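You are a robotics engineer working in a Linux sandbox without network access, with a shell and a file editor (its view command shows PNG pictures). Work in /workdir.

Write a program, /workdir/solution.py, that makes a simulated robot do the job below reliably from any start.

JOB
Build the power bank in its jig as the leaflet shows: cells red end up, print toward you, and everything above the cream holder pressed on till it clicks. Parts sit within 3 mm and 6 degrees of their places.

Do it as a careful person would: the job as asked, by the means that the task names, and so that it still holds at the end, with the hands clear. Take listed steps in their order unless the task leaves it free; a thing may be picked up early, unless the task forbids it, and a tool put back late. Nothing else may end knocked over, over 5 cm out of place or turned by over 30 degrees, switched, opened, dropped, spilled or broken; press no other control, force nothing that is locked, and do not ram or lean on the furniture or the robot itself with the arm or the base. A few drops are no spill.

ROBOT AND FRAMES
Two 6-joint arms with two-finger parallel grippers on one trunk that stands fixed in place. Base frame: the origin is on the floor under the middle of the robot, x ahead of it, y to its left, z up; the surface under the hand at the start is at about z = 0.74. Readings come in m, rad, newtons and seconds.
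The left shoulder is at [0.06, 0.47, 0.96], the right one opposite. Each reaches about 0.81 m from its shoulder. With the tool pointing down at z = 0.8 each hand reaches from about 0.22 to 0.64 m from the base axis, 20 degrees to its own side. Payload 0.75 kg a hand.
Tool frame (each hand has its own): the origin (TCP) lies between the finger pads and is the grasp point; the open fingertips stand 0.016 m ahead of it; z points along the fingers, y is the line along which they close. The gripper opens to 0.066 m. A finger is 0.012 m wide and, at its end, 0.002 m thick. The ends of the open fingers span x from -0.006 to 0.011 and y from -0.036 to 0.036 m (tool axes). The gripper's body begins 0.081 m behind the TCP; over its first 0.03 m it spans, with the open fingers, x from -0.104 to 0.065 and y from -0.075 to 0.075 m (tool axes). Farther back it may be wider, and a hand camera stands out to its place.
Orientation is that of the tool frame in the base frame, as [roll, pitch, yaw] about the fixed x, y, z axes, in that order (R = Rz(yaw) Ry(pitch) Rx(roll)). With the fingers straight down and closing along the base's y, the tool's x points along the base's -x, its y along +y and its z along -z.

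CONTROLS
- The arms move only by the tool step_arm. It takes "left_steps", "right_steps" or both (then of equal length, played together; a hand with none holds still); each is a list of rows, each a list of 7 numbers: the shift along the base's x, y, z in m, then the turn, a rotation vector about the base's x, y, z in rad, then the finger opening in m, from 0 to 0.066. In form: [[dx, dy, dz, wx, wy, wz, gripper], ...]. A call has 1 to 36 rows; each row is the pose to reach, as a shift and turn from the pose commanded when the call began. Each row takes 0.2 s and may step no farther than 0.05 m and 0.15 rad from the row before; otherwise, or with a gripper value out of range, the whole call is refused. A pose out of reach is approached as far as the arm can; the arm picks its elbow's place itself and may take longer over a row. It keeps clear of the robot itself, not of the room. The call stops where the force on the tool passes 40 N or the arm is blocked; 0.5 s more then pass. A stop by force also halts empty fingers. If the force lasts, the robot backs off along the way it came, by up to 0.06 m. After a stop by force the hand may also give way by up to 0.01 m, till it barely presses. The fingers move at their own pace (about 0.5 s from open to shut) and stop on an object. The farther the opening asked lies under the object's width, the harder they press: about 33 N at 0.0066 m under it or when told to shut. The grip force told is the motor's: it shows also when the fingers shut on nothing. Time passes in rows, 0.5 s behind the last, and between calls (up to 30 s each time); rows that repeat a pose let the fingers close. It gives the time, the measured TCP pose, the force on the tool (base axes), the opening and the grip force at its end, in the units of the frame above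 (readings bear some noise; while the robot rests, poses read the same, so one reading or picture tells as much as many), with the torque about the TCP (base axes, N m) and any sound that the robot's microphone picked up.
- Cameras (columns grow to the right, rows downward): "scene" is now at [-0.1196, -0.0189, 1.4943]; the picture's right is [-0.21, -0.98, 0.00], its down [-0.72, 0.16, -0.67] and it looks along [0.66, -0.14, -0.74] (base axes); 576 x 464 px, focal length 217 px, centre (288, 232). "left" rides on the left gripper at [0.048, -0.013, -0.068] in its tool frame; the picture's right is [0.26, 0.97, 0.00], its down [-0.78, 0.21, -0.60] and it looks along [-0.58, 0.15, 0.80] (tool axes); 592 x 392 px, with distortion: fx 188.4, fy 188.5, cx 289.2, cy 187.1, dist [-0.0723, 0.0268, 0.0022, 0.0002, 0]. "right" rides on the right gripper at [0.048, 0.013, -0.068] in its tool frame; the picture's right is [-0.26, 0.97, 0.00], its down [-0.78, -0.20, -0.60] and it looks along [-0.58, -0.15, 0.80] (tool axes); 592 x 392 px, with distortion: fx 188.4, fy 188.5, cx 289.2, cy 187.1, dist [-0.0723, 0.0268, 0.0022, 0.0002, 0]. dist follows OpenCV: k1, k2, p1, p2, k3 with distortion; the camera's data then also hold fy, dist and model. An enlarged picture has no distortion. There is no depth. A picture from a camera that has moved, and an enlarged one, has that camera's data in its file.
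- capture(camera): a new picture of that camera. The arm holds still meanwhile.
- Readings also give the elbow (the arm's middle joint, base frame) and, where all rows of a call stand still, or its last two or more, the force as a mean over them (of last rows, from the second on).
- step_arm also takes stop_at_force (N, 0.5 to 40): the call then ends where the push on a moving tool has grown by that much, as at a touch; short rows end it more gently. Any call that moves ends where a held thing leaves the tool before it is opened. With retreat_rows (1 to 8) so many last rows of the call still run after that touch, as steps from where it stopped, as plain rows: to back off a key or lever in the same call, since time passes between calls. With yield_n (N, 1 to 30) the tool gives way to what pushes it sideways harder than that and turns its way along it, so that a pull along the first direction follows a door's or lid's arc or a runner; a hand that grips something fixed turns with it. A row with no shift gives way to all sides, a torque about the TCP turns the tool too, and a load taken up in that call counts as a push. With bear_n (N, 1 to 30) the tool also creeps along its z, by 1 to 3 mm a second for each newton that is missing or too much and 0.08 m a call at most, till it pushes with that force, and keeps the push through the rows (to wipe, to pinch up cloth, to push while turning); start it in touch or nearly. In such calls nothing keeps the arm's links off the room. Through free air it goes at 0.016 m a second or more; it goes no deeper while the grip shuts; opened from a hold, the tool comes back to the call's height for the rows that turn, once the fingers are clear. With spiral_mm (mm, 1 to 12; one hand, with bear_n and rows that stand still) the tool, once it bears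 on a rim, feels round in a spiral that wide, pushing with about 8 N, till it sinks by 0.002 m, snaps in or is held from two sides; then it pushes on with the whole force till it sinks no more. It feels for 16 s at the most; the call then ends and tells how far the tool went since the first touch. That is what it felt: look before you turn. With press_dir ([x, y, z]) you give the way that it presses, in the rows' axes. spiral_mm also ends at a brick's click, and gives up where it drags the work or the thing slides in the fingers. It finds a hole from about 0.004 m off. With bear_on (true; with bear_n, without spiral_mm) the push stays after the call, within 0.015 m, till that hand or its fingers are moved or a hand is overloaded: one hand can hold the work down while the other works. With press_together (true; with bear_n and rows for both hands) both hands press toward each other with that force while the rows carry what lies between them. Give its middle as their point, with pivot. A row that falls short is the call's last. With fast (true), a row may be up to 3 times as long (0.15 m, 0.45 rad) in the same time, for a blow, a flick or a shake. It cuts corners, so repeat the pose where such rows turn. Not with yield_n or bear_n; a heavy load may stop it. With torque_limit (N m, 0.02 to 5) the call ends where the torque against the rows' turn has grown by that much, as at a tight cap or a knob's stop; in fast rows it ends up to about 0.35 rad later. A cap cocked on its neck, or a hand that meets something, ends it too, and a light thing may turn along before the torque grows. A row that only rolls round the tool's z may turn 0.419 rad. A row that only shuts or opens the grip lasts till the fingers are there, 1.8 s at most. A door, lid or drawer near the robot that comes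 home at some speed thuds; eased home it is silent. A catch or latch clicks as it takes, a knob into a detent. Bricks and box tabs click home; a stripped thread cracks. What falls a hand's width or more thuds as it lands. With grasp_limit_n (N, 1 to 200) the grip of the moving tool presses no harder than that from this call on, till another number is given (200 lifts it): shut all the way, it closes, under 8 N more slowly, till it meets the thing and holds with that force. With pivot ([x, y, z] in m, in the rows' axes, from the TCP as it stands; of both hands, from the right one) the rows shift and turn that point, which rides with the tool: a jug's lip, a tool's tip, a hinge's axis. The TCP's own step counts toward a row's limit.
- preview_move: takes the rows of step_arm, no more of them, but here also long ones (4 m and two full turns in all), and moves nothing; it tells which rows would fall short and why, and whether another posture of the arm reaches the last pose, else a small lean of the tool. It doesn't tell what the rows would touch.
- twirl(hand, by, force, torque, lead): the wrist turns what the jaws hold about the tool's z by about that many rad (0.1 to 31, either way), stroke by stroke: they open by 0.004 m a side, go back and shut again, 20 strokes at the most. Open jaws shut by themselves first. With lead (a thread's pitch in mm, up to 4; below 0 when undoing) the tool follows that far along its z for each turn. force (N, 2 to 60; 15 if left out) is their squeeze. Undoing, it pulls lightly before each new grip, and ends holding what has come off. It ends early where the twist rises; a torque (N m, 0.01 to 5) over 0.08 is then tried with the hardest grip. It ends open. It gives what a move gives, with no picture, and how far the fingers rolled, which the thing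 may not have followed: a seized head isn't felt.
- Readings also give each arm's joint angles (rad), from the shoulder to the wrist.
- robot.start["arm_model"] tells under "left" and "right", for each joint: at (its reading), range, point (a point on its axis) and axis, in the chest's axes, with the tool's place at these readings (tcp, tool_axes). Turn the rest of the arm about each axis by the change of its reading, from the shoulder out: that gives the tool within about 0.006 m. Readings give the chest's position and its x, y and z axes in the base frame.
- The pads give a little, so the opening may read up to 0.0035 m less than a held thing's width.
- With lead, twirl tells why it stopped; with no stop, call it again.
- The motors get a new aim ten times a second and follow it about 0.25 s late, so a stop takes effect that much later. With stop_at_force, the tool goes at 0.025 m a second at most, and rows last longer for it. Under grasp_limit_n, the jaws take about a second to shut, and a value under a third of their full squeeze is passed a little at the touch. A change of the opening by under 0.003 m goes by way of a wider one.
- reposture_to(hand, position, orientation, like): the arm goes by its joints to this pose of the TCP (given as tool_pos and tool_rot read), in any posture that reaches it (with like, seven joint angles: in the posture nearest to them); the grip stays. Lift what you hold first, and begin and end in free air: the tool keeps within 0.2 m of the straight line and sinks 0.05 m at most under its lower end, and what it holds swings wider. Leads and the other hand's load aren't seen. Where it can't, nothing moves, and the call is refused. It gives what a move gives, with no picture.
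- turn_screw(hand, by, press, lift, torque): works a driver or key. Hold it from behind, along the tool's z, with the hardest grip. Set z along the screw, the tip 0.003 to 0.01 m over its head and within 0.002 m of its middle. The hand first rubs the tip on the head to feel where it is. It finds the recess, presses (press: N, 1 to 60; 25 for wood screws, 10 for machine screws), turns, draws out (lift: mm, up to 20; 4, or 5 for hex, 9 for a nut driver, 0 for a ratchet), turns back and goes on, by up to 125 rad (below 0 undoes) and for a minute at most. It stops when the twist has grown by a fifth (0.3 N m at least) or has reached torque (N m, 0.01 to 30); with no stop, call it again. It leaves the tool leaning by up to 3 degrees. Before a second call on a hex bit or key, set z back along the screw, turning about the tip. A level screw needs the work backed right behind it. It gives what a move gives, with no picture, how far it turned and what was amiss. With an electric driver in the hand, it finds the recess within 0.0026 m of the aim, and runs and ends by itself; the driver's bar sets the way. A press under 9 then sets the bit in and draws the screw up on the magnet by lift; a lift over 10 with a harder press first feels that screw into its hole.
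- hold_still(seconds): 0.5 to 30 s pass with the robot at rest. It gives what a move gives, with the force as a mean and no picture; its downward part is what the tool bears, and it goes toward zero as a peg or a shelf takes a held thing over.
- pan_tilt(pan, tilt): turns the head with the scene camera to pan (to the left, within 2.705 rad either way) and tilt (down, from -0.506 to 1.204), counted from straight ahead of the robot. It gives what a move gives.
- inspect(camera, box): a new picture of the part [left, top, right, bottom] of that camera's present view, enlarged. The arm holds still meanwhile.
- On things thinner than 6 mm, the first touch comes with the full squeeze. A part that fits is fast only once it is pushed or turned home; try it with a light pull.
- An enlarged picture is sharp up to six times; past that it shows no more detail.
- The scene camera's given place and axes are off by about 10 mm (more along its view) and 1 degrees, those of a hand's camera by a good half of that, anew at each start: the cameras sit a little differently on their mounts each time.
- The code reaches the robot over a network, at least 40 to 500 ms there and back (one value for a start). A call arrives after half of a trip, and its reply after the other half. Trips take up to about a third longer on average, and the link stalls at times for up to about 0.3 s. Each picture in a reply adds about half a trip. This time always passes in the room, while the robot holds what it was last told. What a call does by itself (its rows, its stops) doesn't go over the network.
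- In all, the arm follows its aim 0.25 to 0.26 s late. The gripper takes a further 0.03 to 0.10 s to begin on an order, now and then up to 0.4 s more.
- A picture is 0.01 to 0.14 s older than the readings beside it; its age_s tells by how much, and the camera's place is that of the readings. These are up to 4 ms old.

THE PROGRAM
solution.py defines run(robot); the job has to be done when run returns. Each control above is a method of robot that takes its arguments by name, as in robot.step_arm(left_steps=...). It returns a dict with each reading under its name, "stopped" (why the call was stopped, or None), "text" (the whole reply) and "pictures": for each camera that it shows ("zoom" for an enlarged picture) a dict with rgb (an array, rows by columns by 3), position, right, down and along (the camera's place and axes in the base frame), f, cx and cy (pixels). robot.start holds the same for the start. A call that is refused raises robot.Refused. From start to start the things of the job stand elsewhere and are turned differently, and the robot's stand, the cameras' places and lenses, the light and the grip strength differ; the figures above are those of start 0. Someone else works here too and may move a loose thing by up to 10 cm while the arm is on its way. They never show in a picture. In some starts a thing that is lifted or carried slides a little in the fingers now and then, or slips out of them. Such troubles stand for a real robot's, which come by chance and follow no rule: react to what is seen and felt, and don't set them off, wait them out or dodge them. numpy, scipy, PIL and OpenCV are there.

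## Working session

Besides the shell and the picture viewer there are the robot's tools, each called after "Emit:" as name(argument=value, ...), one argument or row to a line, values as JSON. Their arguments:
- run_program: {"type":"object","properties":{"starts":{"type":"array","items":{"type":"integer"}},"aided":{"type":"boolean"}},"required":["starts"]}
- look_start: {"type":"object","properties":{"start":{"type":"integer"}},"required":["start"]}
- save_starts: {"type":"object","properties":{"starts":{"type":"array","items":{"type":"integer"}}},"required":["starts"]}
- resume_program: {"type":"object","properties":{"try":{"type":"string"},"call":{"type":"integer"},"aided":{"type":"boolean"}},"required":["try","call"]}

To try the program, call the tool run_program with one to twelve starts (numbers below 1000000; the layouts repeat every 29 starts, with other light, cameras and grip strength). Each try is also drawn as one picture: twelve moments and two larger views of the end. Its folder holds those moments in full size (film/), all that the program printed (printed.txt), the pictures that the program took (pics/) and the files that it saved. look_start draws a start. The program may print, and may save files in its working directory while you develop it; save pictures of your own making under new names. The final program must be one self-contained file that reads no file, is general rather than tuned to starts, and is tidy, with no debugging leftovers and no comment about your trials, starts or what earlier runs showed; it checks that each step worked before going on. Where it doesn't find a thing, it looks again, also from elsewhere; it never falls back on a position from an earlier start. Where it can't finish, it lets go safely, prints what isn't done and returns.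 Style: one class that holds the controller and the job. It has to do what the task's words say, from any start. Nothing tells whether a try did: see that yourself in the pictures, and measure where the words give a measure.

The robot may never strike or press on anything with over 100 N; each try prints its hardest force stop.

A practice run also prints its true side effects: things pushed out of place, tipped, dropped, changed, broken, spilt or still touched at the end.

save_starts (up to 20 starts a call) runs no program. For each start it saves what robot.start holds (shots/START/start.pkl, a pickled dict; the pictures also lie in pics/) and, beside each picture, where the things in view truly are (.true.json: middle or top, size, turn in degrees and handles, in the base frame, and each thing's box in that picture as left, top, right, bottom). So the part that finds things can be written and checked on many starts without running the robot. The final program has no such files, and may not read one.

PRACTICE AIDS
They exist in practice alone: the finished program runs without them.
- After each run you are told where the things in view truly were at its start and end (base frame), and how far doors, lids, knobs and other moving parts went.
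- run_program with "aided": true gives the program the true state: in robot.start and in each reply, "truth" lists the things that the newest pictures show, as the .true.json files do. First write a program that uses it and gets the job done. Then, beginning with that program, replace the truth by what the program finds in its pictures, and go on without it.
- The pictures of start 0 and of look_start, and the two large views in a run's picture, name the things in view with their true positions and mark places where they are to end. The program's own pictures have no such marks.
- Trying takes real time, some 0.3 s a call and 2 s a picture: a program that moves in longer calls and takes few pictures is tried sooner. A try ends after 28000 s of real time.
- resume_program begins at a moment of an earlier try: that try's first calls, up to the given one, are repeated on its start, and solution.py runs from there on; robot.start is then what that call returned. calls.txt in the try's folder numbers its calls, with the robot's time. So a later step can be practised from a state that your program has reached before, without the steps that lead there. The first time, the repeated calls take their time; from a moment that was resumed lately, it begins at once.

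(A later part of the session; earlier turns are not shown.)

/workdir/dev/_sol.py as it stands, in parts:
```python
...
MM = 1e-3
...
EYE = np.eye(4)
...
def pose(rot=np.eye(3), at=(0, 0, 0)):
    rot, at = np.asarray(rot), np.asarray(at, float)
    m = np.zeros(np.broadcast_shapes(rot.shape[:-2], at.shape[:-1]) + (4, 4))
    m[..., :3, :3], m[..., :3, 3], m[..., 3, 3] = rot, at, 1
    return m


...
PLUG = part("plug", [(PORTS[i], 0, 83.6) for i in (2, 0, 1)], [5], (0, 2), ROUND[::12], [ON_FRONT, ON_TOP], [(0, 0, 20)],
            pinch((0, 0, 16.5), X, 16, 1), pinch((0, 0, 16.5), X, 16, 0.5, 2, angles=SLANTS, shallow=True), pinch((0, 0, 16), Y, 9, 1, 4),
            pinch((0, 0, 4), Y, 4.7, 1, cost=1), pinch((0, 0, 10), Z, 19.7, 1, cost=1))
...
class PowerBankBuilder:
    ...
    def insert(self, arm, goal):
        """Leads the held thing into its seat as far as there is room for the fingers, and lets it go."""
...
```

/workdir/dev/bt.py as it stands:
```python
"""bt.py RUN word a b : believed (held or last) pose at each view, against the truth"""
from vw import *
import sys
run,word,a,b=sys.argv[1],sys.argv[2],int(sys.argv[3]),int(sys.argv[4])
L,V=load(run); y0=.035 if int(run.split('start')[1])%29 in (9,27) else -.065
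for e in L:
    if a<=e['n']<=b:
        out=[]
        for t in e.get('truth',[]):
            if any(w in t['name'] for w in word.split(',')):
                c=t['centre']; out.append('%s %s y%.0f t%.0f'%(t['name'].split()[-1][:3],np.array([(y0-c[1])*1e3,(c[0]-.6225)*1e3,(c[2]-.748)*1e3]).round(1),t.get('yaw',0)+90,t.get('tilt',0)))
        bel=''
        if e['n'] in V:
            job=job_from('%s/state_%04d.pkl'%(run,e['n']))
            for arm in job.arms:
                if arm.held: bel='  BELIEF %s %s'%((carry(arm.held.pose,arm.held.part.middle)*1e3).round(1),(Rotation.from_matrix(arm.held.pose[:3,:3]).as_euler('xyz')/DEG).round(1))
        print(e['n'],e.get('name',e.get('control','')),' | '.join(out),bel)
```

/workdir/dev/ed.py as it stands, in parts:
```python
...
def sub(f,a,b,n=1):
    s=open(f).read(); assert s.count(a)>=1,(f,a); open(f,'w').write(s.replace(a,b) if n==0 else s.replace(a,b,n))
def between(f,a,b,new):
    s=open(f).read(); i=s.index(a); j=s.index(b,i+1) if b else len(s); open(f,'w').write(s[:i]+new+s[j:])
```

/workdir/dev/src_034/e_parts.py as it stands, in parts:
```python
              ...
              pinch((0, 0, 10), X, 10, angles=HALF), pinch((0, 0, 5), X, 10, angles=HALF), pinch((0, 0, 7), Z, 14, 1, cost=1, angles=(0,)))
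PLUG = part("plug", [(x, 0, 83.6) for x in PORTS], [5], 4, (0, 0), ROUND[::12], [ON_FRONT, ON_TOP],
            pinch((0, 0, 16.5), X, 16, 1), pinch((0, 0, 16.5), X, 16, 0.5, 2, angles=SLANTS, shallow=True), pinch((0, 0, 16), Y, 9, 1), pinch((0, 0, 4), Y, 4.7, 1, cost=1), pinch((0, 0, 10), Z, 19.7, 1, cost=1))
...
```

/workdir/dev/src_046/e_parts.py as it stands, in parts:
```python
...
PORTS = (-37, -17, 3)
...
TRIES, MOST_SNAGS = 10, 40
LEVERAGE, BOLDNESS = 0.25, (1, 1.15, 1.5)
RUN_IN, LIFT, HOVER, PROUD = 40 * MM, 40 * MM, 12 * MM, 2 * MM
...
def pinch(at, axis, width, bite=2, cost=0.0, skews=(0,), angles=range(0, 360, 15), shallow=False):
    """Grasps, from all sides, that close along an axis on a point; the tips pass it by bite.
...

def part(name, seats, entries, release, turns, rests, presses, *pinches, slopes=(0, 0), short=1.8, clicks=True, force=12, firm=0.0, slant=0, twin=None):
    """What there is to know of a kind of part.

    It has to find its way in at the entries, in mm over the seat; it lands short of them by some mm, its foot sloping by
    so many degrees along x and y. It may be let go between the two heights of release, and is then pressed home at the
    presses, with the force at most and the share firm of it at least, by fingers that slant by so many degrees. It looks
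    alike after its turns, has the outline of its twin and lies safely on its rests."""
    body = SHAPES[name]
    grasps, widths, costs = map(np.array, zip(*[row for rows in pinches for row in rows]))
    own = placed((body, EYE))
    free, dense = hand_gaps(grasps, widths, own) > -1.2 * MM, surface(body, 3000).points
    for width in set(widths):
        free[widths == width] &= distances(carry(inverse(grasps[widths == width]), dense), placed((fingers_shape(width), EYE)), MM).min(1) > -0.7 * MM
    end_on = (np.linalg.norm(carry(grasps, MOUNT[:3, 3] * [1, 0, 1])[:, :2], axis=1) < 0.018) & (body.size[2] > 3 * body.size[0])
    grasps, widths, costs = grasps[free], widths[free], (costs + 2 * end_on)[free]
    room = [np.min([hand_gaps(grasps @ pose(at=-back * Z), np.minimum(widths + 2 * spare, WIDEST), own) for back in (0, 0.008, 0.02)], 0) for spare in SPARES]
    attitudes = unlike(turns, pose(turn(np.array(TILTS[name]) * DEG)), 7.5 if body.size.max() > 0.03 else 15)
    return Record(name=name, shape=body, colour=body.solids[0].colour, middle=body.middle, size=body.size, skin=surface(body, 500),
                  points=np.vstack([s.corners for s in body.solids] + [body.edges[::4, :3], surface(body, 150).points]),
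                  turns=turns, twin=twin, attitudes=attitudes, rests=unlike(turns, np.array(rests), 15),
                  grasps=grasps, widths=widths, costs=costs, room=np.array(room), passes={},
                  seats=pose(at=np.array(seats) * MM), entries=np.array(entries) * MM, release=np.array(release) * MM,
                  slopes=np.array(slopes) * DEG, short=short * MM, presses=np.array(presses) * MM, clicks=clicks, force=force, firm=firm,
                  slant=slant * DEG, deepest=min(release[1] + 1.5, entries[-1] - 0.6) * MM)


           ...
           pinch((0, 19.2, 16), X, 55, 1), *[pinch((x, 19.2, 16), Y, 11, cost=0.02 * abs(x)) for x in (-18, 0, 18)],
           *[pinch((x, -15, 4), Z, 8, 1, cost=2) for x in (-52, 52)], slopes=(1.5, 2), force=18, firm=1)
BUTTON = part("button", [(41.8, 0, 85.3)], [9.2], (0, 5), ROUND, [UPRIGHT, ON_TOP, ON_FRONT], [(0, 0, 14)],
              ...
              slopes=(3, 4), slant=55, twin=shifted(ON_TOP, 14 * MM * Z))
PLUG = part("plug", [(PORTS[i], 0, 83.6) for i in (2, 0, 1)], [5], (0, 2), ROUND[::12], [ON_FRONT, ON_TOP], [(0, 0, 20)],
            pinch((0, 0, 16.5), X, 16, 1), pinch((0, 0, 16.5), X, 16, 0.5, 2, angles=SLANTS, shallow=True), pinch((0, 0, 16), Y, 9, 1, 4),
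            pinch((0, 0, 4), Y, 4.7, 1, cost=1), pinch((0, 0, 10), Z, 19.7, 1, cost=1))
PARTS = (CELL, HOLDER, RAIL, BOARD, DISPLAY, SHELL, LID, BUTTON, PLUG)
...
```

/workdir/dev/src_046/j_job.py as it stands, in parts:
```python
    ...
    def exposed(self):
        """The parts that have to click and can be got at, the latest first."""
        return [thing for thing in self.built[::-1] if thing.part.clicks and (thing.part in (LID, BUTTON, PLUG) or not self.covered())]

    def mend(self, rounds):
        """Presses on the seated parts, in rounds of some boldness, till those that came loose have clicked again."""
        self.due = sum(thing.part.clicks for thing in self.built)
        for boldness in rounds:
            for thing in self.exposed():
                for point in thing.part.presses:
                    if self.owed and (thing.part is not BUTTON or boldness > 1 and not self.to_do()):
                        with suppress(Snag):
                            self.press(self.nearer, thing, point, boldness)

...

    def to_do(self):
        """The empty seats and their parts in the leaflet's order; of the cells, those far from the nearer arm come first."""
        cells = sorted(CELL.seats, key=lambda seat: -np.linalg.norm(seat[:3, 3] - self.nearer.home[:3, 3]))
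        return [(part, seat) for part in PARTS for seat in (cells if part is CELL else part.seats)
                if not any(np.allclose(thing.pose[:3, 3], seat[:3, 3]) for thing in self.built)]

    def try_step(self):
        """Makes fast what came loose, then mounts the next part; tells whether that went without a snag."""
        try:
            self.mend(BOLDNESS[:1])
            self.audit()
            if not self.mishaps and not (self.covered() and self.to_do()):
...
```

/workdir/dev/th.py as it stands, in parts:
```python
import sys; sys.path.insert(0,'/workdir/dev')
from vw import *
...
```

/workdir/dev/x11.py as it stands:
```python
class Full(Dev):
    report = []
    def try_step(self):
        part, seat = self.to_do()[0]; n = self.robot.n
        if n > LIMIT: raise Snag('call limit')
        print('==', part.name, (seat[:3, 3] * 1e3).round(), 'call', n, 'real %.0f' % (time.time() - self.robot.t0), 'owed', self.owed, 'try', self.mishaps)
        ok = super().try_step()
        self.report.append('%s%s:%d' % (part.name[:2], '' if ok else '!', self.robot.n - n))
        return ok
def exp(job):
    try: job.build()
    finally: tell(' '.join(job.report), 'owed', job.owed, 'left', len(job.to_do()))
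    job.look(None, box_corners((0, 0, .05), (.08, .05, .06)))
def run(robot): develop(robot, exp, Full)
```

```bash
cd /workdir; grep -n STIFFNESS src/*.py | cut -c1-150; sed -n '648,765p' runs/046_start47/log.txt | grep -v REFUSED | cut -c1-110 | grep -v "stack\|  thing\|  F "; cd dev; ./py bt.py 046_start47 plug,board,base 1012 1200 | awk '{k=$0; sub(/^[0-9]+ [a-z_]+ /,"",k); if(k!=p && length(k)>10) print; p=k}' | cut -c1-260 | head -50
```

```text
src/d_arm.py:9:STIFFNESS = np.array([43, 265, 227, 10, 37, 10.4])
src/f_job.py:218:        touching, give, popped = arm.aim, -jacobian(arm.joints, point)[2] / STIFFNESS, self.popped
  SOUND 1015 heard pop
   seated 0.96 [ 0.3  0.2  4.1 47.4 18.6 -1.3]
   seated 0.91 [ 0.1  0.1  3.6 23.3 -7.1 -3.8]
Snag: the plug is not in its seat.
== plug [-17.   0.  84.] call 1025 real 2169 owed 2 try 1
   press plug [-37.   0. 104.] tilt 41 roll 0
  SOUND 1036 heard snap
   alight 1038 [0.1 0.8 5.5] [1.4 0.9 2.5]
   examined plug 0.85 [ -0.   -0.7  -0.1 -11.5  30.4  19.8] tilt 3
  chart [21.4 25.9]
  start 28.9 right [-0.147  3.041 23.575] 0.016
   1052 far 0.93/43 [ 0.6 -0.9 -1.3] [18. -7. 11.] sd [0.5 0.7 0.9] [15. 24. 19.]
   1054 near 0.95/42 [-0.2  0.3 -0. ] [ 1.  2. -2.] sd [0.4 0.5 0.6] [12. 19. 15.]
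   1056 at  [ 0.3 -0.3 -0. ] [ 2. -2. -0.] 
   opening 0.0 for 16.0
Snag: the fingers missed the plug.
== plug [-17.   0.  84.] call 1064 real 2227 owed 1 try 2
   examined plug 0.90 [  0.1   0.2   0.8   6.9   0.4 -15.5] tilt 4
  chart [21.4 25.9]
  start 55.4 right [-0.133  3.118 23.571] 0.016
   1072 far 0.93/45 [ 0.8 -0.5 -0.4] [-1.  7.  1.] sd [0.3 0.7 0.8] [16. 12. 13.]
   1074 near 0.96/42 [ 0.1  0.2 -0.2] [-1.  1.  0.] sd [0.3 0.5 0.6] [12. 12. 11.]
   1075 at  [-0.6 -0.9  0.6] [-2. -3.  2.] 
   opening 0.0 for 16.0
Snag: the fingers missed the plug.
== plug [-17.   0.  84.] call 1084 real 2255 owed 1 try 3
   examined plug 0.90 [-0.5 -0.1  0.7 -0.6 -6.6 -0.3] tilt 4
  chart [21.4 25.9]
  start 80.3 right [-0.068  3.023 22.076] 0.016
   1093 far 0.94/44 [ 0.5 -0.1 -0.7] [-2.  1. -5.] sd [0.4 0.7 0.8] [17. 18. 17.]
   1095 near 0.97/42 [ 0.1  0.1 -0.1] [0. 1. 1.] sd [0.3 0.5 0.6] [13. 16. 14.]
   1100 at  [-3.  -1.9 -0.2] [ 2. -0.  6.] 
   opening 14.9 for 16.0
  STOPPED 1102 stopped in row 6 (right hand): the held thing left the tool; the commanded pose is now the meas
Snag: the plug slipped out of the fingers.
== plug [-17.   0.  84.] call 1106 real 2291 owed 1 try 4
   examined plug 0.67 [ -5.4  -5.9 -14.6  -3.8 152.5 -23.4] tilt 12
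  chart [21.4 25.9]
  start 55.9 right [-0.707  0.    15.293] 0.009000000000000001
   1115 far 0.68/43 [ 0.1  2.5 -5.8] [-0.  3. 18.] sd [1.5 0.3 0.4] [20. 18. 13.]
   1117 near 0.63/31 [-0.4 -0.2 -0.2] [-4.  1.  3.] sd [1.2 0.3 0.2] [18. 13. 11.]
   1122 at  [2.5 1.6 2.6] [-6. 13. -5.] 
   opening 8.3 for 9.0
  SOUND 1124 heard pop, pop
  SOUND 1125 heard pop
   1126 in hand 0.43/60 [-0.1  0.6  0.5] [-9. 66. 13.] sd [1.1 0.2 0.1] [14. 22. 18.]
  move right seat 18.0
   lowest 0.002 [0.2 0.2 0.2 0.2 0.2 0.2 0.2 0.2 0.4]
   alight 1144 [-1.   3.4  8.2] [-0.7  3.7  8.1]
   jab 1144 [ 3.4 -1.6 13.1] [ 2. 25. -2.]
Snag: the way leads out of reach.
   1157 down  [-1.6  0.5  1. ] [-3.  6.  1.] 
== plug [-17.   0.  84.] call 1160 real 2393 owed 4 try 5
   press plug [-37.   0. 104.] tilt 41 roll 0
   alight 1175 [ 1.2 -1.   1.7] [ 0.6 -0.6  0.2]
   press plug [  3.   0. 104.] tilt 33 roll 0
   alight 1190 [-0.   0.8  5.5] [ 1.  -1.1 -2.6]
  SOUND 1193 heard snap
   press lid [-4. -9. 95.] tilt 65 roll 90
   alight 1208 [-0.4  1.2  6. ] [-1.   1.9  3. ]
   press lid [  0.  19. 108.] tilt 41 roll 0
   alight 1227 [-0.4  0.3  6.1] [2.  1.8 2. ]
   seated 0.78 [ 0.1  0.1  0.6  7.9  0.2 32.8]
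   seated 0.92 [  1.5  -0.1  -8.7  -5.9 -33.9 -16.5]
   seated 0.94 [-0.2 -0.3 -8.4  6.7 -9.7  8.2]
Snag: the plug is not in its seat.
== plug [ 3.  0. 84.] call 1252 real 2528 owed 2 try 6
1012  boa [ 1.  -0.5 79. ] y-1 t0 | plu [-16.   -1.5  97. ] y180 t4 
1013  boa [ 0.  -0.5 79. ] y-1 t0   BELIEF [-16.6  -1.8  96.1] [-2.6  2.  -1.1]
1014  boa [ 0.  -0.5 79. ] y-1 t0 | plu [-16.   -0.5  97. ] y180 t4   BELIEF [-16.7  -1.8  96.9] [1.5 2.1 0.1]
1015  boa [ 1.  -0.5 80. ] y-1 t0 | plu [-16.   -0.5  98. ] y180 t2 
1016  boa [ 1.  -0.5 80. ] y-1 t0 | plu [-16.   -0.5  98. ] y180 t2 
1017  boa [ 1.  -0.5 80. ] y-1 t0 
1018  boa [ 1.  -0.5 80. ] y-1 t0 
1019  boa [ 1.  -0.5 80. ] y-1 t0 
1020  boa [ 1.  -0.5 80. ] y-1 t0 
1021  boa [ 1.  -0.5 80. ] y-1 t0 
1022  boa [ 1.  -0.5 80. ] y-1 t0 
1023  boa [ 1.  -0.5 80. ] y-1 t0 
1024  boa [ 1.  -0.5 80. ] y-1 t0 
1025  boa [ 1.  -0.5 80. ] y-1 t0 
1026  boa [ 1.  -0.5 80. ] y-1 t0 
1027  boa [ 1.  -0.5 80. ] y-1 t0 
1028  boa [ 1.  -0.5 80. ] y-1 t0 
1029  boa [ 1.  -0.5 80. ] y-1 t0 
1030  boa [ 1.  -0.5 80. ] y-1 t0 | plu [-16.   -0.5  98. ] y180 t2 
1031  boa [ 1.  -0.5 80. ] y-1 t0 | plu [-16.   -0.5  98. ] y180 t2 
1032  boa [ 1.  -0.5 80. ] y-1 t0 | plu [-16.   -0.5  98. ] y180 t2 
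1033  boa [ 1.  -0.5 80. ] y-1 t0 | plu [-16.   -0.5  98. ] y180 t2 
1034  boa [ 1.  -0.5 80. ] y-1 t0 | plu [-16.   -0.5  98. ] y180 t2 
1035  boa [ 1.  -0.5 80. ] y-1 t0 | plu [-16.   -0.5  98. ] y180 t2 
1036  boa [ 1.  -0.5 79. ] y-1 t0 | plu [-16.   -0.5  97. ] y180 t1 
1037  boa [ 1.  -0.5 79. ] y-1 t0 | plu [-16.   -0.5  97. ] y180 t1 
1038  boa [ 1.  -0.5 79. ] y-1 t0 | plu [-16.   -0.5  97. ] y180 t1 
1039  boa [ 1.  -0.5 79. ] y-1 t0 | plu [-16.   -0.5  97. ] y180 t1 
1040  boa [ 1.  -0.5 79. ] y-1 t0 | plu [-16.   -0.5  97. ] y180 t1 
1041  boa [ 1.  -0.5 79. ] y-1 t0 | plu [-16.   -0.5  97. ] y180 t1 
1042  boa [ 1.  -0.5 79. ] y-1 t0 | plu [-16.   -0.5  97. ] y180 t1 
1043  boa [ 1.  -0.5 79. ] y-1 t0 | plu [-16.   -0.5  97. ] y180 t1 
1044  boa [ 1.  -0.5 79. ] y-1 t0 
1045  boa [ 1.  -0.5 79. ] y-1 t0 | plu [-16.   -0.5  97. ] y180 t1 
1046  boa [ 1.  -0.5 79. ] y-1 t0 | plu [-16.   -0.5  97. ] y180 t1 
1047  boa [ 1.  -0.5 79. ] y-1 t0 | plu [-16.   -0.5  97. ] y180 t1 
1048  boa [ 1.  -0.5 79. ] y-1 t0 | plu [-16.   -0.5  97. ] y180 t1 
1049  boa [ 1.  -0.5 79. ] y-1 t0 | plu [-16.   -0.5  97. ] y180 t1 
1050  boa [ 1.  -0.5 79. ] y-1 t0 | plu [-16.   -0.5  97. ] y180 t1 
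1051  boa [ 1.  -0.5 79. ] y-1 t0 | plu [-16.   -0.5  97. ] y180 t1 
1052  boa [ 1.  -0.5 79. ] y-1 t0 | plu [-16.   -0.5  97. ] y180 t1 
1053  boa [ 1.  -0.5 79. ] y-1 t0 | plu [-16.   -0.5  97. ] y180 t1 
1054  boa [ 1.  -0.5 79. ] y-1 t0 | plu [-16.   -0.5  97. ] y180 t1 
1055  boa [ 1.  -0.5 79. ] y-1 t0 | plu [-16.   -0.5  97. ] y180 t1 
1056  boa [ 1.  -0.5 79. ] y-1 t0 | plu [-16.   -0.5  97. ] y180 t1 
1057  boa [ 1.  -0.5 79. ] y-1 t0 | plu [-16.   -0.5  96. ] y180 t2 
1058  boa [ 1.  -0.5 79. ] y-1 t0 | plu [-16.   -0.5  96. ] y180 t3 
1059  boa [ 1.  -0.5 79. ] y-1 t0 | plu [-16.   -0.5  96. ] y180 t3 
1060  boa [ 1.  -0.5 79. ] y-1 t0 | plu [-16.   -0.5  96. ] y180 t3 
1061  boa [ 1.  -0.5 79. ] y-1 t0 | plu [-16.   -0.5  96. ] y180 t3 
```

```bash
cd /workdir; sed -n '573,700p' runs/046_start39/log.txt | grep -v REFUSED | cut -c1-130 | grep -v "stack\|  thing"; cd dev; ./py bt.py 046_start39 button 975 1170 | awk '{k=$0; sub(/^[0-9]+ [a-z_]* /,"",k); sub(/BELIEF.*/,"",k); if(k!=p && length(k)>10) print; p=k}' | cut -c1-160 | head -40
```

```text
== button [42.  0. 85.] call 943 real 1815 owed 0 try 0
   examined button 1.64 [ -0.1   0.5  -0.6 -31.6   4.1  -0.6] tilt 2
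   vote button 0 0 951
  chart [6.1 9.3]
  start 6.3 right [-0.966 -0.259  8.268] 0.01
   954 far 0.82/14 [ 0.4  0.4 -0.4] [-2.  0.  0.] sd [0.5 0.5 1.8] [40. 40. 40.]
   956 near 0.92/14 [0.5 0.2 0.4] [2. 2. 0.] sd [0.5 0.5 1.3] [39. 39. 40.]
   957 at  [0.  0.1 0.4] [-1.  3. -4.] 
   opening 8.4 for 10.0
   960 in hand 0.89/12 [0.3 0.  0.2] [ 3. -2.  0.] sd [0.7 0.6 1.1] [43. 57. 35.]
   vote button 0 0 960
  move right seat 5.8
   lowest 0.004375 [-1.4 -1.5 -0.9 -1.5 -0.9 -0.3  0.3  0.9  1.6]
   vote button 0 0 963
   peck 967 [0. 0.] 0.8 [-1.6  0.5 15.4] [0.8 0.6 5. ] [-18. -13.  -0.] [13.1, 8.5, 0.0]
   sunk [0.5 0.5 5.1] [-2.  3.  0.] [13.8, 8.7, -1.4]
   vote button 0 0 971
   seated 0.96 [-0.2 -0.1  4.   3.4 -0.4 -0. ]
   press button [ 42.  -0. 103.] tilt 57 roll 0
   alight 979 [-0.4  0.2  5.3] [-0.9  0.3  1.1]
    F 6.0 [ 0.  -2.5 -4.1] [-5.7, -5.7, 8.6]
   vote button 0 0 983
   seated 0.88 [-0.3 -0.1  0.1  3.4 -9.5  0.1]
   press button [41. -0. 99.] tilt 57 roll 0
   alight 993 [-0.7  0.3  4.5] [-0.9  0.9  1.8]
    F 6.9 [ 1.1 -0.8 -3.6] [-1.3, -2.1, 10.2]
   vote button 0 0 997
   seated 0.73 [ 0.1 -0.  -3.1 -6.9  7.6 -0.3]
   seated 0.00 [0. 0. 0. 0. 0. 0.]
Snag: the button is not in its seat.
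== button [42.  0. 85.] call 1002 real 1941 owed 1 try 1
   examined button 1.28 [  0.    0.5   0.9 -47.5  29.8  -1. ] tilt 4
   vote button 0 0 1008
  chart [6.1 9.3]
  start inf
Snag: there is no way to take the button.
== button [42.  0. 85.] call 1012 real 1988 owed 1 try 2
   examined button 1.24 [  0.6   0.3  -0.3 -33.3  19.1   0.1] tilt 6
   vote button 0 0 1017
   vote button 0 0 1021
   seated 0.76 [ 0.1 -0.1 -2.6 -3.2  7.2 -0.1]
   press button [42. -0. 97.] tilt 57 roll 0
   alight 1031 [0.1 1.1 5.5] [-1.1  0.9  1.2]
    F 6.0 [ 0.9  0.4 -1.5] [-1.8, -1.0, 9.8]
   vote button 0 0 1035
   seated 0.88 [  -0.3   -1.5   -2.6 -107.6   51.5   -0.3]
   press button [42.  0. 97.] tilt 57 roll 0
   alight 1046 [-1.1  0.6  5.2] [1.1 1.9 1.5]
    F 6.8 [ 3.   0.9 -2.3] [5.1, 2.9, 11.2]
   vote button 0 0 1050
   seated 0.77 [-0.3 -0.  -3.  -0.6 -5.2  0.1]
   press button [41. -0. 96.] tilt 57 roll 0
   alight 1067 [2.  3.9 9.3] [2.3 4.8 8.4]
    F 9.1 [ 0.7 -0.7 -0.8] [1.7, 0.9, 23.7]
   vote button 0 0 1071
   seated 0.86 [  -0.7   -1.4   -2.7 -119.5   35.6    0. ]
Snag: the button does not go home.
== button [42.  0. 85.] call 1074 real 2121 owed 1 try 3
   examined button 1.31 [ -0.    0.9   0.6   5.  -18.9   2. ] tilt 7
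   vote button 0 0 1080
  chart [6.1 9.3]
  start 46.3 right [-1.094 -0.581 11.566] 0.01
   1083 far 0.87/19 [-1.1 -0.3  2. ] [-3.  7. -1.] sd [1.2 1.2 0.8] [21. 23. 40.]
   1085 near 0.83/17 [-0.8  0.6 -1. ] [ 2.  2. -0.] sd [1.  1.1 0.6] [17. 19. 40.]
   1092 at  [1.7 4.6 5.7] [18.  8. -5.] 
   opening 0.1 for 10.0
Snag: the fingers missed the button.
== button [42.  0. 85.] call 1100 real 2195 owed 1 try 4
   examined button 1.32 [ 2.2 -0.1 -0.7 -2.1  6.2 -0.6] tilt 7
   vote button 0 0 1106
   vote button 0 0 1110
   seated 0.67 [ 0.   0.1 -2.1 -7.3  0.2  0. ]
   press button [42.  0. 97.] tilt 57 roll 0
   alight 1125 [-1.   0.   5.5] [-1.   1.   0.8]
    F 6.0 [ 6.2  2.1 -2.3] [-2.6, -4.6, 8.9]
   vote button 0 0 1129
   seated 0.81 [-0.2 -0.1 -3.  -5.9 -0.2  0.2]
   vote button 0 0 1134
   seated 0.67 [-0.  -0.1 -3.  -3.  -2.5  0. ]
   press button [42. -0. 96.] tilt 57 roll 0
   alight 1146 [0.2 0.5 5.1] [-0.9  1.1  2. ]
    F 6.9 [ 7.   3.2 -3.3] [0.7, 0.3, 13.2]
   vote button 0 0 1150
   seated 0.64 [ 0.1 -0.1 -2.6 -1.   1.6 -0.1]
   press button [42. -0. 97.] tilt 49 roll 0
   alight 1160 [-0.8 -0.1  6.2] [0.8 0.4 0.8]
    F 9.0 [ 2.8  0.5 -2.5] [0.5, -0.6, 13.0]
   vote button 0 0 1164
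   seated 0.86 [-0.3 -0.1 -2.9 -3.4 -6.7  0. ]
== plug [ 3.  0. 84.] call 1164 real 2289 owed 1 try 0
   press lid [-4. -9. 95.] tilt 33 roll 0
975  cap [42.  -0.5 96. ] y68 t5 
980  cap [42.   0.5 94. ] y68 t6 
981  cap [42.   0.5 94. ] y68 t4 
982  cap [42.   0.5 95. ] y69 t5 
991  cap [42.   0.5 95. ] y70 t6 
992  cap [42.   0.5 95. ] y71 t7 
993  cap [42.   0.5 95. ] y72 t7 
994  cap [42.  -0.5 91. ] y77 t11 
995  cap [42.  -0.5 91. ] y77 t13 
996  cap [42.  -0.5 92. ] y78 t11 
1030  cap [42.  -0.5 92. ] y80 t11 
1031  cap [42.  -0.5 92. ] y81 t11 
1032  cap [42.  -0.5 91. ] y80 t11 
1033  cap [42.  -0.5 91. ] y80 t10 
1034  cap [42.  -0.5 92. ] y79 t10 
1045  cap [42.  -0.5 92. ] y77 t12 
1047  cap [42.  -0.5 91. ] y77 t11 
1048  cap [42.  -0.5 92. ] y78 t10 
1049  cap [42.  -0.5 92. ] y79 t10 
1056  cap [42.  -0.5 91. ] y78 t10 
1057  cap [42.  -0.5 91. ] y78 t14 
1058  cap [42.  -0.5 91. ] y77 t11 
1060  cap [42.  -0.5 91. ] y78 t11 
1064  cap [42.  -0.5 91. ] y79 t12 
1065  cap [41.  -0.5 92. ] y81 t11 
1067  cap [41.  -0.5 92. ] y80 t11 
1068  cap [41.  -0.5 92. ] y79 t11 
1088  cap [42.  -0.5 92. ] y73 t14 
1089  cap [42.  -0.5 92. ] y69 t13 
1090  cap [41.  -0.5 92. ] y70 t13 
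1093  cap [41.  -0.5 92. ] y67 t11 
1094  cap [41.  -0.5 92. ] y68 t11 
1095  cap [42.  -0.5 92. ] y68 t11 
1096  cap [42.  -0.5 92. ] y69 t11 
1124  cap [41.  -0.5 92. ] y71 t12 
1126  cap [42.  -0.5 91. ] y70 t15 
1127  cap [42.  -0.5 92. ] y72 t10 
1128  cap [42.  -0.5 92. ] y73 t11 
1144  cap [42.  -0.5 92. ] y74 t11 
1145  cap [41.  -0.5 92. ] y76 t11 
```

```bash
cd /workdir; for s in 35 63 37 196; do echo "## $s"; sed -n '/== button/,/== plug/p' runs/046_start$s/log.txt | grep -v REFUSED | cut -c1-150 | grep -v "stack\|  thing" | sed -n '/move .* seat/,$p'; done
```

```text
## 35
  move right seat 5.6
   lowest 0.00375 [-1.6 -1.4 -1.  -1.4 -0.7 -0.1  0.5  1.1  1.8]
   vote button 0 0 1059
   peck 1064 [0. 0.] 2.0 [-0.5 -0.1 17.6] [0.9 0.2 3.3] [-18. -15.  -3.] [14.3, 8.4, -1.0]
   vote button 0 0 1067
   seated 0.97 [-0.1 -0.2  2.2  5.   0.1  0. ]
   press button [ 42.  -0. 101.] tilt 57 roll 0
   alight 1075 [-0.4  0.5  4.9] [ 0.  -0.5 -0.9]
  SOUND 1076 heard snap, pop
    F 6.0 [ 0.  -2.4 -4. ] [0.3, -0.3, 9.6]
   vote button 0 0 1079
   seated 0.70 [-0.6  0.1  0.1  4.3 -9.   0.3]
== plug [ 3.  0. 84.] call 1079 real 2362 owed 1 try 0
## 63
  move right seat 6.9
   lowest 0.004375 [-1.3 -1.4 -1.2 -1.3 -1.2 -0.5  0.1  0.7  1.3]
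   vote button 0 0 897
   peck 901 [0. 0.] 0.5 [-1.5  0.1 13.5] [0.4 0.2 4.2] [-20. -13.  -5.] [13.8, 7.4, -0.7]
   vote button 0 0 904
   seated 0.92 [0.2 0.1 2.6 4.8 7.5 0.6]
   press button [ 42.   0. 102.] tilt 57 roll 0
   alight 919 [0.7 0.7 5.2] [ 0.2 -1.6 -0.2]
  SOUND 920 heard snap, pop
    F 5.9 [ 2.7 -0.3 -4.1] [-3.2, -1.3, 10.7]
   vote button 0 0 923
   seated 0.72 [-0.2 -0.3  1.2  9.1 -0.1  0.1]
== plug [ 3.  0. 84.] call 923 real 2080 owed 1 try 0
## 37
  move right seat 7.5
   lowest 0.005 [-1.4 -1.6 -1.4 -1.1 -1.4 -0.8 -0.2  0.5  1.1]
   vote button 0 0 874
   peck 879 [0. 0.] 0.5 [-1.7 -0.2 15.3] [ 2.1 -0.3  9.1] [-10.  -6.  -4.] [13.5, 9.0, 1.0]
   vote button 0 0 881
   peck 885 [0.  0.2] 0.9 [-1.3  0.2 16. ] [0.5 1.2 4.5] [-21.  -8.   2.] [15.0, 9.3, -1.6]
   vote button 0 0 888
   seated 0.88 [ 0.1  0.2  2.7 -3.7  5.9 -0. ]
   press button [ 42.   0. 102.] tilt 57 roll 0
   alight 896 [-0.9  0.4  5.9] [0.6 1.1 0.1]
  SOUND 897 heard snap
    F 6.0 [ 3.6  1.4 -1.9] [-6.5, -3.6, 8.5]
   vote button 0 0 900
   seated 0.73 [-0.1 -0.1  0.4  8.9  1.4 -0.2]
== plug [ 3.  0. 84.] call 900 real 2006 owed 0 try 0
## 196
  move right seat 7.3
   lowest 0.005 [-1.4 -1.5 -1.4 -1.  -1.4 -0.8 -0.2  0.5  1.1]
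   vote button 0 0 932
   peck 937 [0. 0.] 2.4 [-2.5 -1.7 12.8] [ 0.8 -1.3  8.5] [-13. -11.   2.] [7.7, 6.1, 3.0]
   vote button 0 0 939
   peck 944 [0. 0.] 1.0 [-2.4  0.3 12.9] [2.1 0.3 8.8] [-8. -7.  0.] [11.6, 7.2, 1.0]
   peck 947 [ 0.  -0.2] 0.7 [-1.3 -0.2 13.4] [ 0.9 -0.4  4.2] [-16. -11.   0.] [13.9, 7.6, -0.6]
   vote button 0 0 950
   seated 0.97 [ 0.1  0.3  2.9 -5.3  6.1 -0. ]
   press button [ 42.   0. 102.] tilt 57 roll 0
   alight 962 [-0.4 -0.2  5.1] [ 0.5 -0.9 -0.4]
    F 6.0 [-0.4 -2.7 -4.1] [-0.7, -0.3, 8.6]
   vote button 0 0 966
   seated 0.71 [ 0.2 -0.2 -1.1 13.   1.7  0.4]
   press button [42. -0. 98.] tilt 49 roll 0
   alight 974 [-1.   0.6  7.1] [-0.2  1.6  0.9]
    F 6.8 [ 0.1 -1.2 -1.1] [-3.3, -3.4, 10.2]
  SOUND 976 heard snap
   vote button 0 0 978
   seated 0.82 [-0.  -0.   0.1  9.4  1.  -0.1]
== plug [ 3.  0. 84.] call 978 real 2652 owed 0 try 0
```

```bash
cd /workdir/dev; cat > /tmp/e.py <<'E'
import sys; sys.path.insert(0,'/workdir/dev')
from ed import *
sub('d_arm.py','STIFFNESS = np.array([43, 265, 227, 10, 37, 10.4])','STIFFNESS = np.array([100, 258, 235, 55, 105, 33])')
sub('e_parts.py','LEVERAGE, BOLDNESS = 0.25,','LEVERAGE, BOLDNESS = 0.26,')
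sub('e_parts.py','clicks=True, force=12, firm=0.0, slant=0, twin=None):','clicks=True, force=13, firm=0.0, slant=0, twin=None,\n         deepest=None):')
sub('e_parts.py','deepest=min(release[1] + 1.5, entries[-1] - 0.6) * MM)','deepest=(deepest or min(release[1] + 1.5, entries[-1] - 0.6)) * MM)')
sub('e_parts.py','force=18, firm=1','force=19.5, firm=1')
sub('e_parts.py','[(PORTS[i], 0, 83.6) for i in (2, 0, 1)]','[(x, 0, 83.6) for x in PORTS]')
sub('e_parts.py','pinch((0, 0, 10), Z, 19.7, 1, cost=1))','pinch((0, 0, 10), Z, 19.7, 1, cost=1), deepest=4.8)')
between('j_job.py','    def to_do(self):','    def try_step(self):','''    def to_do(self):
        """The empty seats and their parts in the leaflet's order.

        The cells go in toward the nearer arm and the plugs away from it, so that a plug has one neighbour at most."""
        def turn_of(part, seat):
            return {"cell": -1, "plug": 1}.get(part.name, 0) * np.linalg.norm(seat[:3, 3] - self.nearer.home[:3, 3])

        return [(part, seat) for part in PARTS for seat in sorted(part.seats, key=lambda seat: turn_of(part, seat))
                if not any(np.allclose(thing.pose[:3, 3], seat[:3, 3]) for thing in self.built)]

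''')
E
cat ed.py; ./py /tmp/e.py; grep -n "def to_do" -A14 ../src/j_job.py; grep -n "deepest" ../src/*.py | cut -c1-170
python3 - <<'E'
s=open('/workdir/dev/x11.py').read()
s=s.replace("part, seat = self.to_do()[0]; n","part, seat = (self.to_do() or [(Record(name='mend'), EYE)])[0]; n")
open('/workdir/dev/x11.py','w').write(s)
E
cat go.sh
```

```text
import os
os.chdir('/workdir/src')
def sub(f,a,b,n=1):
    s=open(f).read(); assert s.count(a)>=1,(f,a); open(f,'w').write(s.replace(a,b) if n==0 else s.replace(a,b,n))
def between(f,a,b,new):
    s=open(f).read(); i=s.index(a); j=s.index(b,i+1) if b else len(s); open(f,'w').write(s[:i]+new+s[j:])
113:    def to_do(self):
114-        """The empty seats and their parts in the leaflet's order.
115-
116-        The cells go in toward the nearer arm and the plugs away from it, so that a plug has one neighbour at most."""
117-        def turn_of(part, seat):
118-            return {"cell": -1, "plug": 1}.get(part.name, 0) * np.linalg.norm(seat[:3, 3] - self.nearer.home[:3, 3])
119-
120-        return [(part, seat) for part in PARTS for seat in sorted(part.seats, key=lambda seat: turn_of(part, seat))
121-                if not any(np.allclose(thing.pose[:3, 3], seat[:3, 3]) for thing in self.built)]
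122-
123-    def try_step(self):
124-        """Makes fast what came loose, then mounts the next part; tells whether that went without a snag."""
125-        try:
126-            self.mend(BOLDNESS[:1])
127-            self.audit()
../src/e_parts.py:117:         deepest=None):
../src/e_parts.py:140:                  slant=slant * DEG, deepest=(deepest or min(release[1] + 1.5, entries[-1] - 0.6)) * MM)
../src/e_parts.py:175:            pinch((0, 0, 4), Y, 4.7, 1, cost=1), pinch((0, 0, 10), Z, 19.7, 1, cost=1), deepest=4.8)
../src/h_handle.py:376:        return np.linalg.norm(step[:2]) < 2.5 * MM and -3 * MM < step[2] < thing.part.deepest and np.linalg.norm(step[3:5]) < 10 * DEG and abs(step
#!/bin/bash
# go.sh exp.py 'python lines'
cd /workdir/src; echo "$2" > /tmp/params.py; python3 build.py ../dev/rec.py ../dev/hand0.py ../dev/$1 /tmp/params.py; cd ..; python3 -c "import solution"; date
```

```bash
cd /workdir; for s in 48 49 35; do echo "## $s"; sed -n '/== plug \[-17/,$p' runs/046_start$s/log.txt | grep -v REFUSED | cut -c1-120 | grep -v "stack\|  thing\|  F \|far \|near \| at  \|in hand\|opening\|chart" | sed -n '/pop/,$p' | head -40; done
```

```text
## 48
  SOUND 1206 heard pop
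Snag: something came loose under the plug.
   1213 down  [-1.2  0.2  0.6] [-1.  6.  0.] 
== plug [-17.   0.  84.] call 1216 real 2556 owed 2 try 1
   press plug [-37.   0. 104.] tilt 41 roll 0
   alight 1225 [0.  0.8 6.2] [-0.8  0.4  1.1]
   press plug [  3.   0. 104.] tilt 33 roll 0
  SOUND 1240 heard snap
   alight 1241 [-0.3  0.9  3.8] [-2.3  1.6  1.3]
   examined plug 1.63 [    1.5    -2.5    -2.5 -2713.6 -1541.2   -93.6] tilt 87
  start 25.9 right [ 0.    -0.866 16.   ] 0.016
  move right seat 21.7
   lowest 0.002 [-1.4 -1.4 -1.4 -1.4 -1.4 -1.4 -1.1 -0.9 -0.6]
   alight 1278 [-0.3  0.2  3.7] [ 1.  -0.9 -0.9]
   jab 1285 [-1.8  1.   4.5] [-55.  73. -36.]
   alight 1297 [-0.5  0.7  4.3] [-0.2  0.6  0.5]
   jab 1302 [-0.6 -0.3  1.9] [-34.  41. -21.]
  SOUND 1305 heard pop
   seated 0.79 [  0.3  -0.    2.6   1.2  26.9 -19.1]
   press plug [-16.  -0. 106.] tilt 41 roll 0
   alight 1314 [0.2 0.5 6.7] [-0.9 -0.3  1.1]
  SOUND 1317 heard snap
   seated 0.85 [  0.2   0.    1.   37.4  46.  -13.6]
ce:56 ce:45 ce!:44 ce:38 ce:33 ce:50 ce!:24 ce!:40 ce:54 ce:32 ce:46 ho:50 ra:44 ra!:19 ra:65 bo:67 di:56 sh:54 li:59 bu
EXC IndexError('list index out of range') try_step:2564 <- assemble:2451 <- build:2463 <- exp:2571 <- develop:2536
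calls 1323 pics 339 real 2761 s cpu 352
## 49
  SOUND 1296 heard pop
   jab 1296 [-0.6  1.   2.2] [-59.  80. -37.]
  SOUND 1299 heard pop
   seated 0.88 [ -0.3  -0.4   3.6  28.8  44.6 -59.7]
   seated 0.65 [  0.2  -0.3   3.8  12.4  68.9 -12.9]
Snag: the plug is not in its seat.
== plug [-17.   0.  84.] call 1309 real 2907 owed 3 try 1
   press plug [-37.   0. 104.] tilt 41 roll 0
   alight 1322 [-0.8  0.3  4.3] [-3.6 -2.3  3.9]
  SOUND 1324 heard snap
   press plug [  3.   0. 104.] tilt 41 roll 0
   alight 1341 [-0.2  0.9  6.4] [-0.9 -0.1  3.2]
   press lid [-4. -9. 95.] tilt 65 roll 270
   alight 1364 [-0.6  0.2  3.3] [-0.5  0.3  0.6]
   press lid [  0.  19. 108.] tilt 41 roll 0
   alight 1384 [-0.7 -0.2  5.5] [-1.3  1.9  2.4]
   seated 0.76 [ -0.1  -0.8   1.   10.6 -17.4  42.5]
   seated 0.78 [ 0.   0.3 -0.6 11.1 18.   6.8]
   vote button 0 0 1402
   seated 0.84 [ 0.1  0.5 -1.9 -7.2 25.  -0.3]
   examined plug 0.86 [ 0.6 -0.7  1.5  8.8 85.  32.7] tilt 8
  start 29.5 right [-0.391  3.03  23.553] 0.016
  move right seat 6.2
   lowest 0.0015 [-0.6 -0.5 -0.3 -0.   0.2  0.5  0.7  1.   1.2]
   alight 1441 [0.2 1.5 4.5] [0.7 2.  2.1]
  SOUND 1444 heard snap
   jab 1445 [-2.5  1.5 -0. ] [-47.  28. -23.]
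   seated 0.88 [ -0.2  -0.6   1.6  27.8 -22.8  33. ]
ce:68 ce:32 ce:64 ce!:26 ce:37 ce:55 ce:72 ce:61 ce:60 ho!:25 ho:41 ra:42 ra:66 bo:104 di:58 sh:59 li:57 bu:58 pl:85 pl:
EXC IndexError('list index out of range') try_step:2564 <- assemble:2451 <- build:2463 <- exp:2571 <- develop:2536
calls 1450 pics 342 real 3171 s cpu 304
## 35
  SOUND 1299 heard pop
   seated 0.82 [-1.  -0.1  4.3 30.2 55.4 -7.7]
   seated 0.86 [ 0.1 -0.1  3.4 10.9 39.8 10.5]
   press plug [-16.  -0. 107.] tilt 41 roll 0
   alight 1317 [-0.4  0.5  4.9] [-0.8  1.6  1.3]
  SOUND 1319 heard snap
   seated 0.73 [  0.1  -0.1   1.1  38.   51.  -21. ]
ce:52 ce:55 ce:55 ce:32 ce:73 ce:64 ce:68 ce:47 ho:57 ra:50 ra!:19 ra:71 bo!:17 bo:90 di:48 sh:70 li!:23 li:78 bu:56 pl:
EXC IndexError('list index out of range') try_step:2564 <- assemble:2451 <- build:2463 <- exp:2571 <- develop:2536
calls 1326 pics 314 real 2839 s cpu 311
```

```bash
cd /workdir/dev; cat > /tmp/e.py <<'E'
import sys; sys.path.insert(0,'/workdir/dev')
from ed import *
sub('j_job.py','''            for thing in self.exposed():
                for point''','''            for thing in sorted(self.exposed(), key=lambda thing: (thing.part is PLUG) * (abs(thing.pose[0, 3]) - 1)):
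                for point''')
E
./py /tmp/e.py; mkdir -p /tmp/keep/046; cd /workdir/runs; for d in 046_*; do mkdir -p /tmp/keep/046/$d; cp $d/log.txt $d/log.pkl /tmp/keep/046/$d/; done; mv 046_start39 046_start47 /tmp/keep/; rm -rf 046_*; df -h /tmp | tail -1; cd /workdir/dev; ./go.sh x11.py "LIMIT=1550"; cp -r ../src src_047
```

```text
/dev/vda        252G  4.5G   77G   6% /
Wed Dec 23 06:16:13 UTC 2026
```

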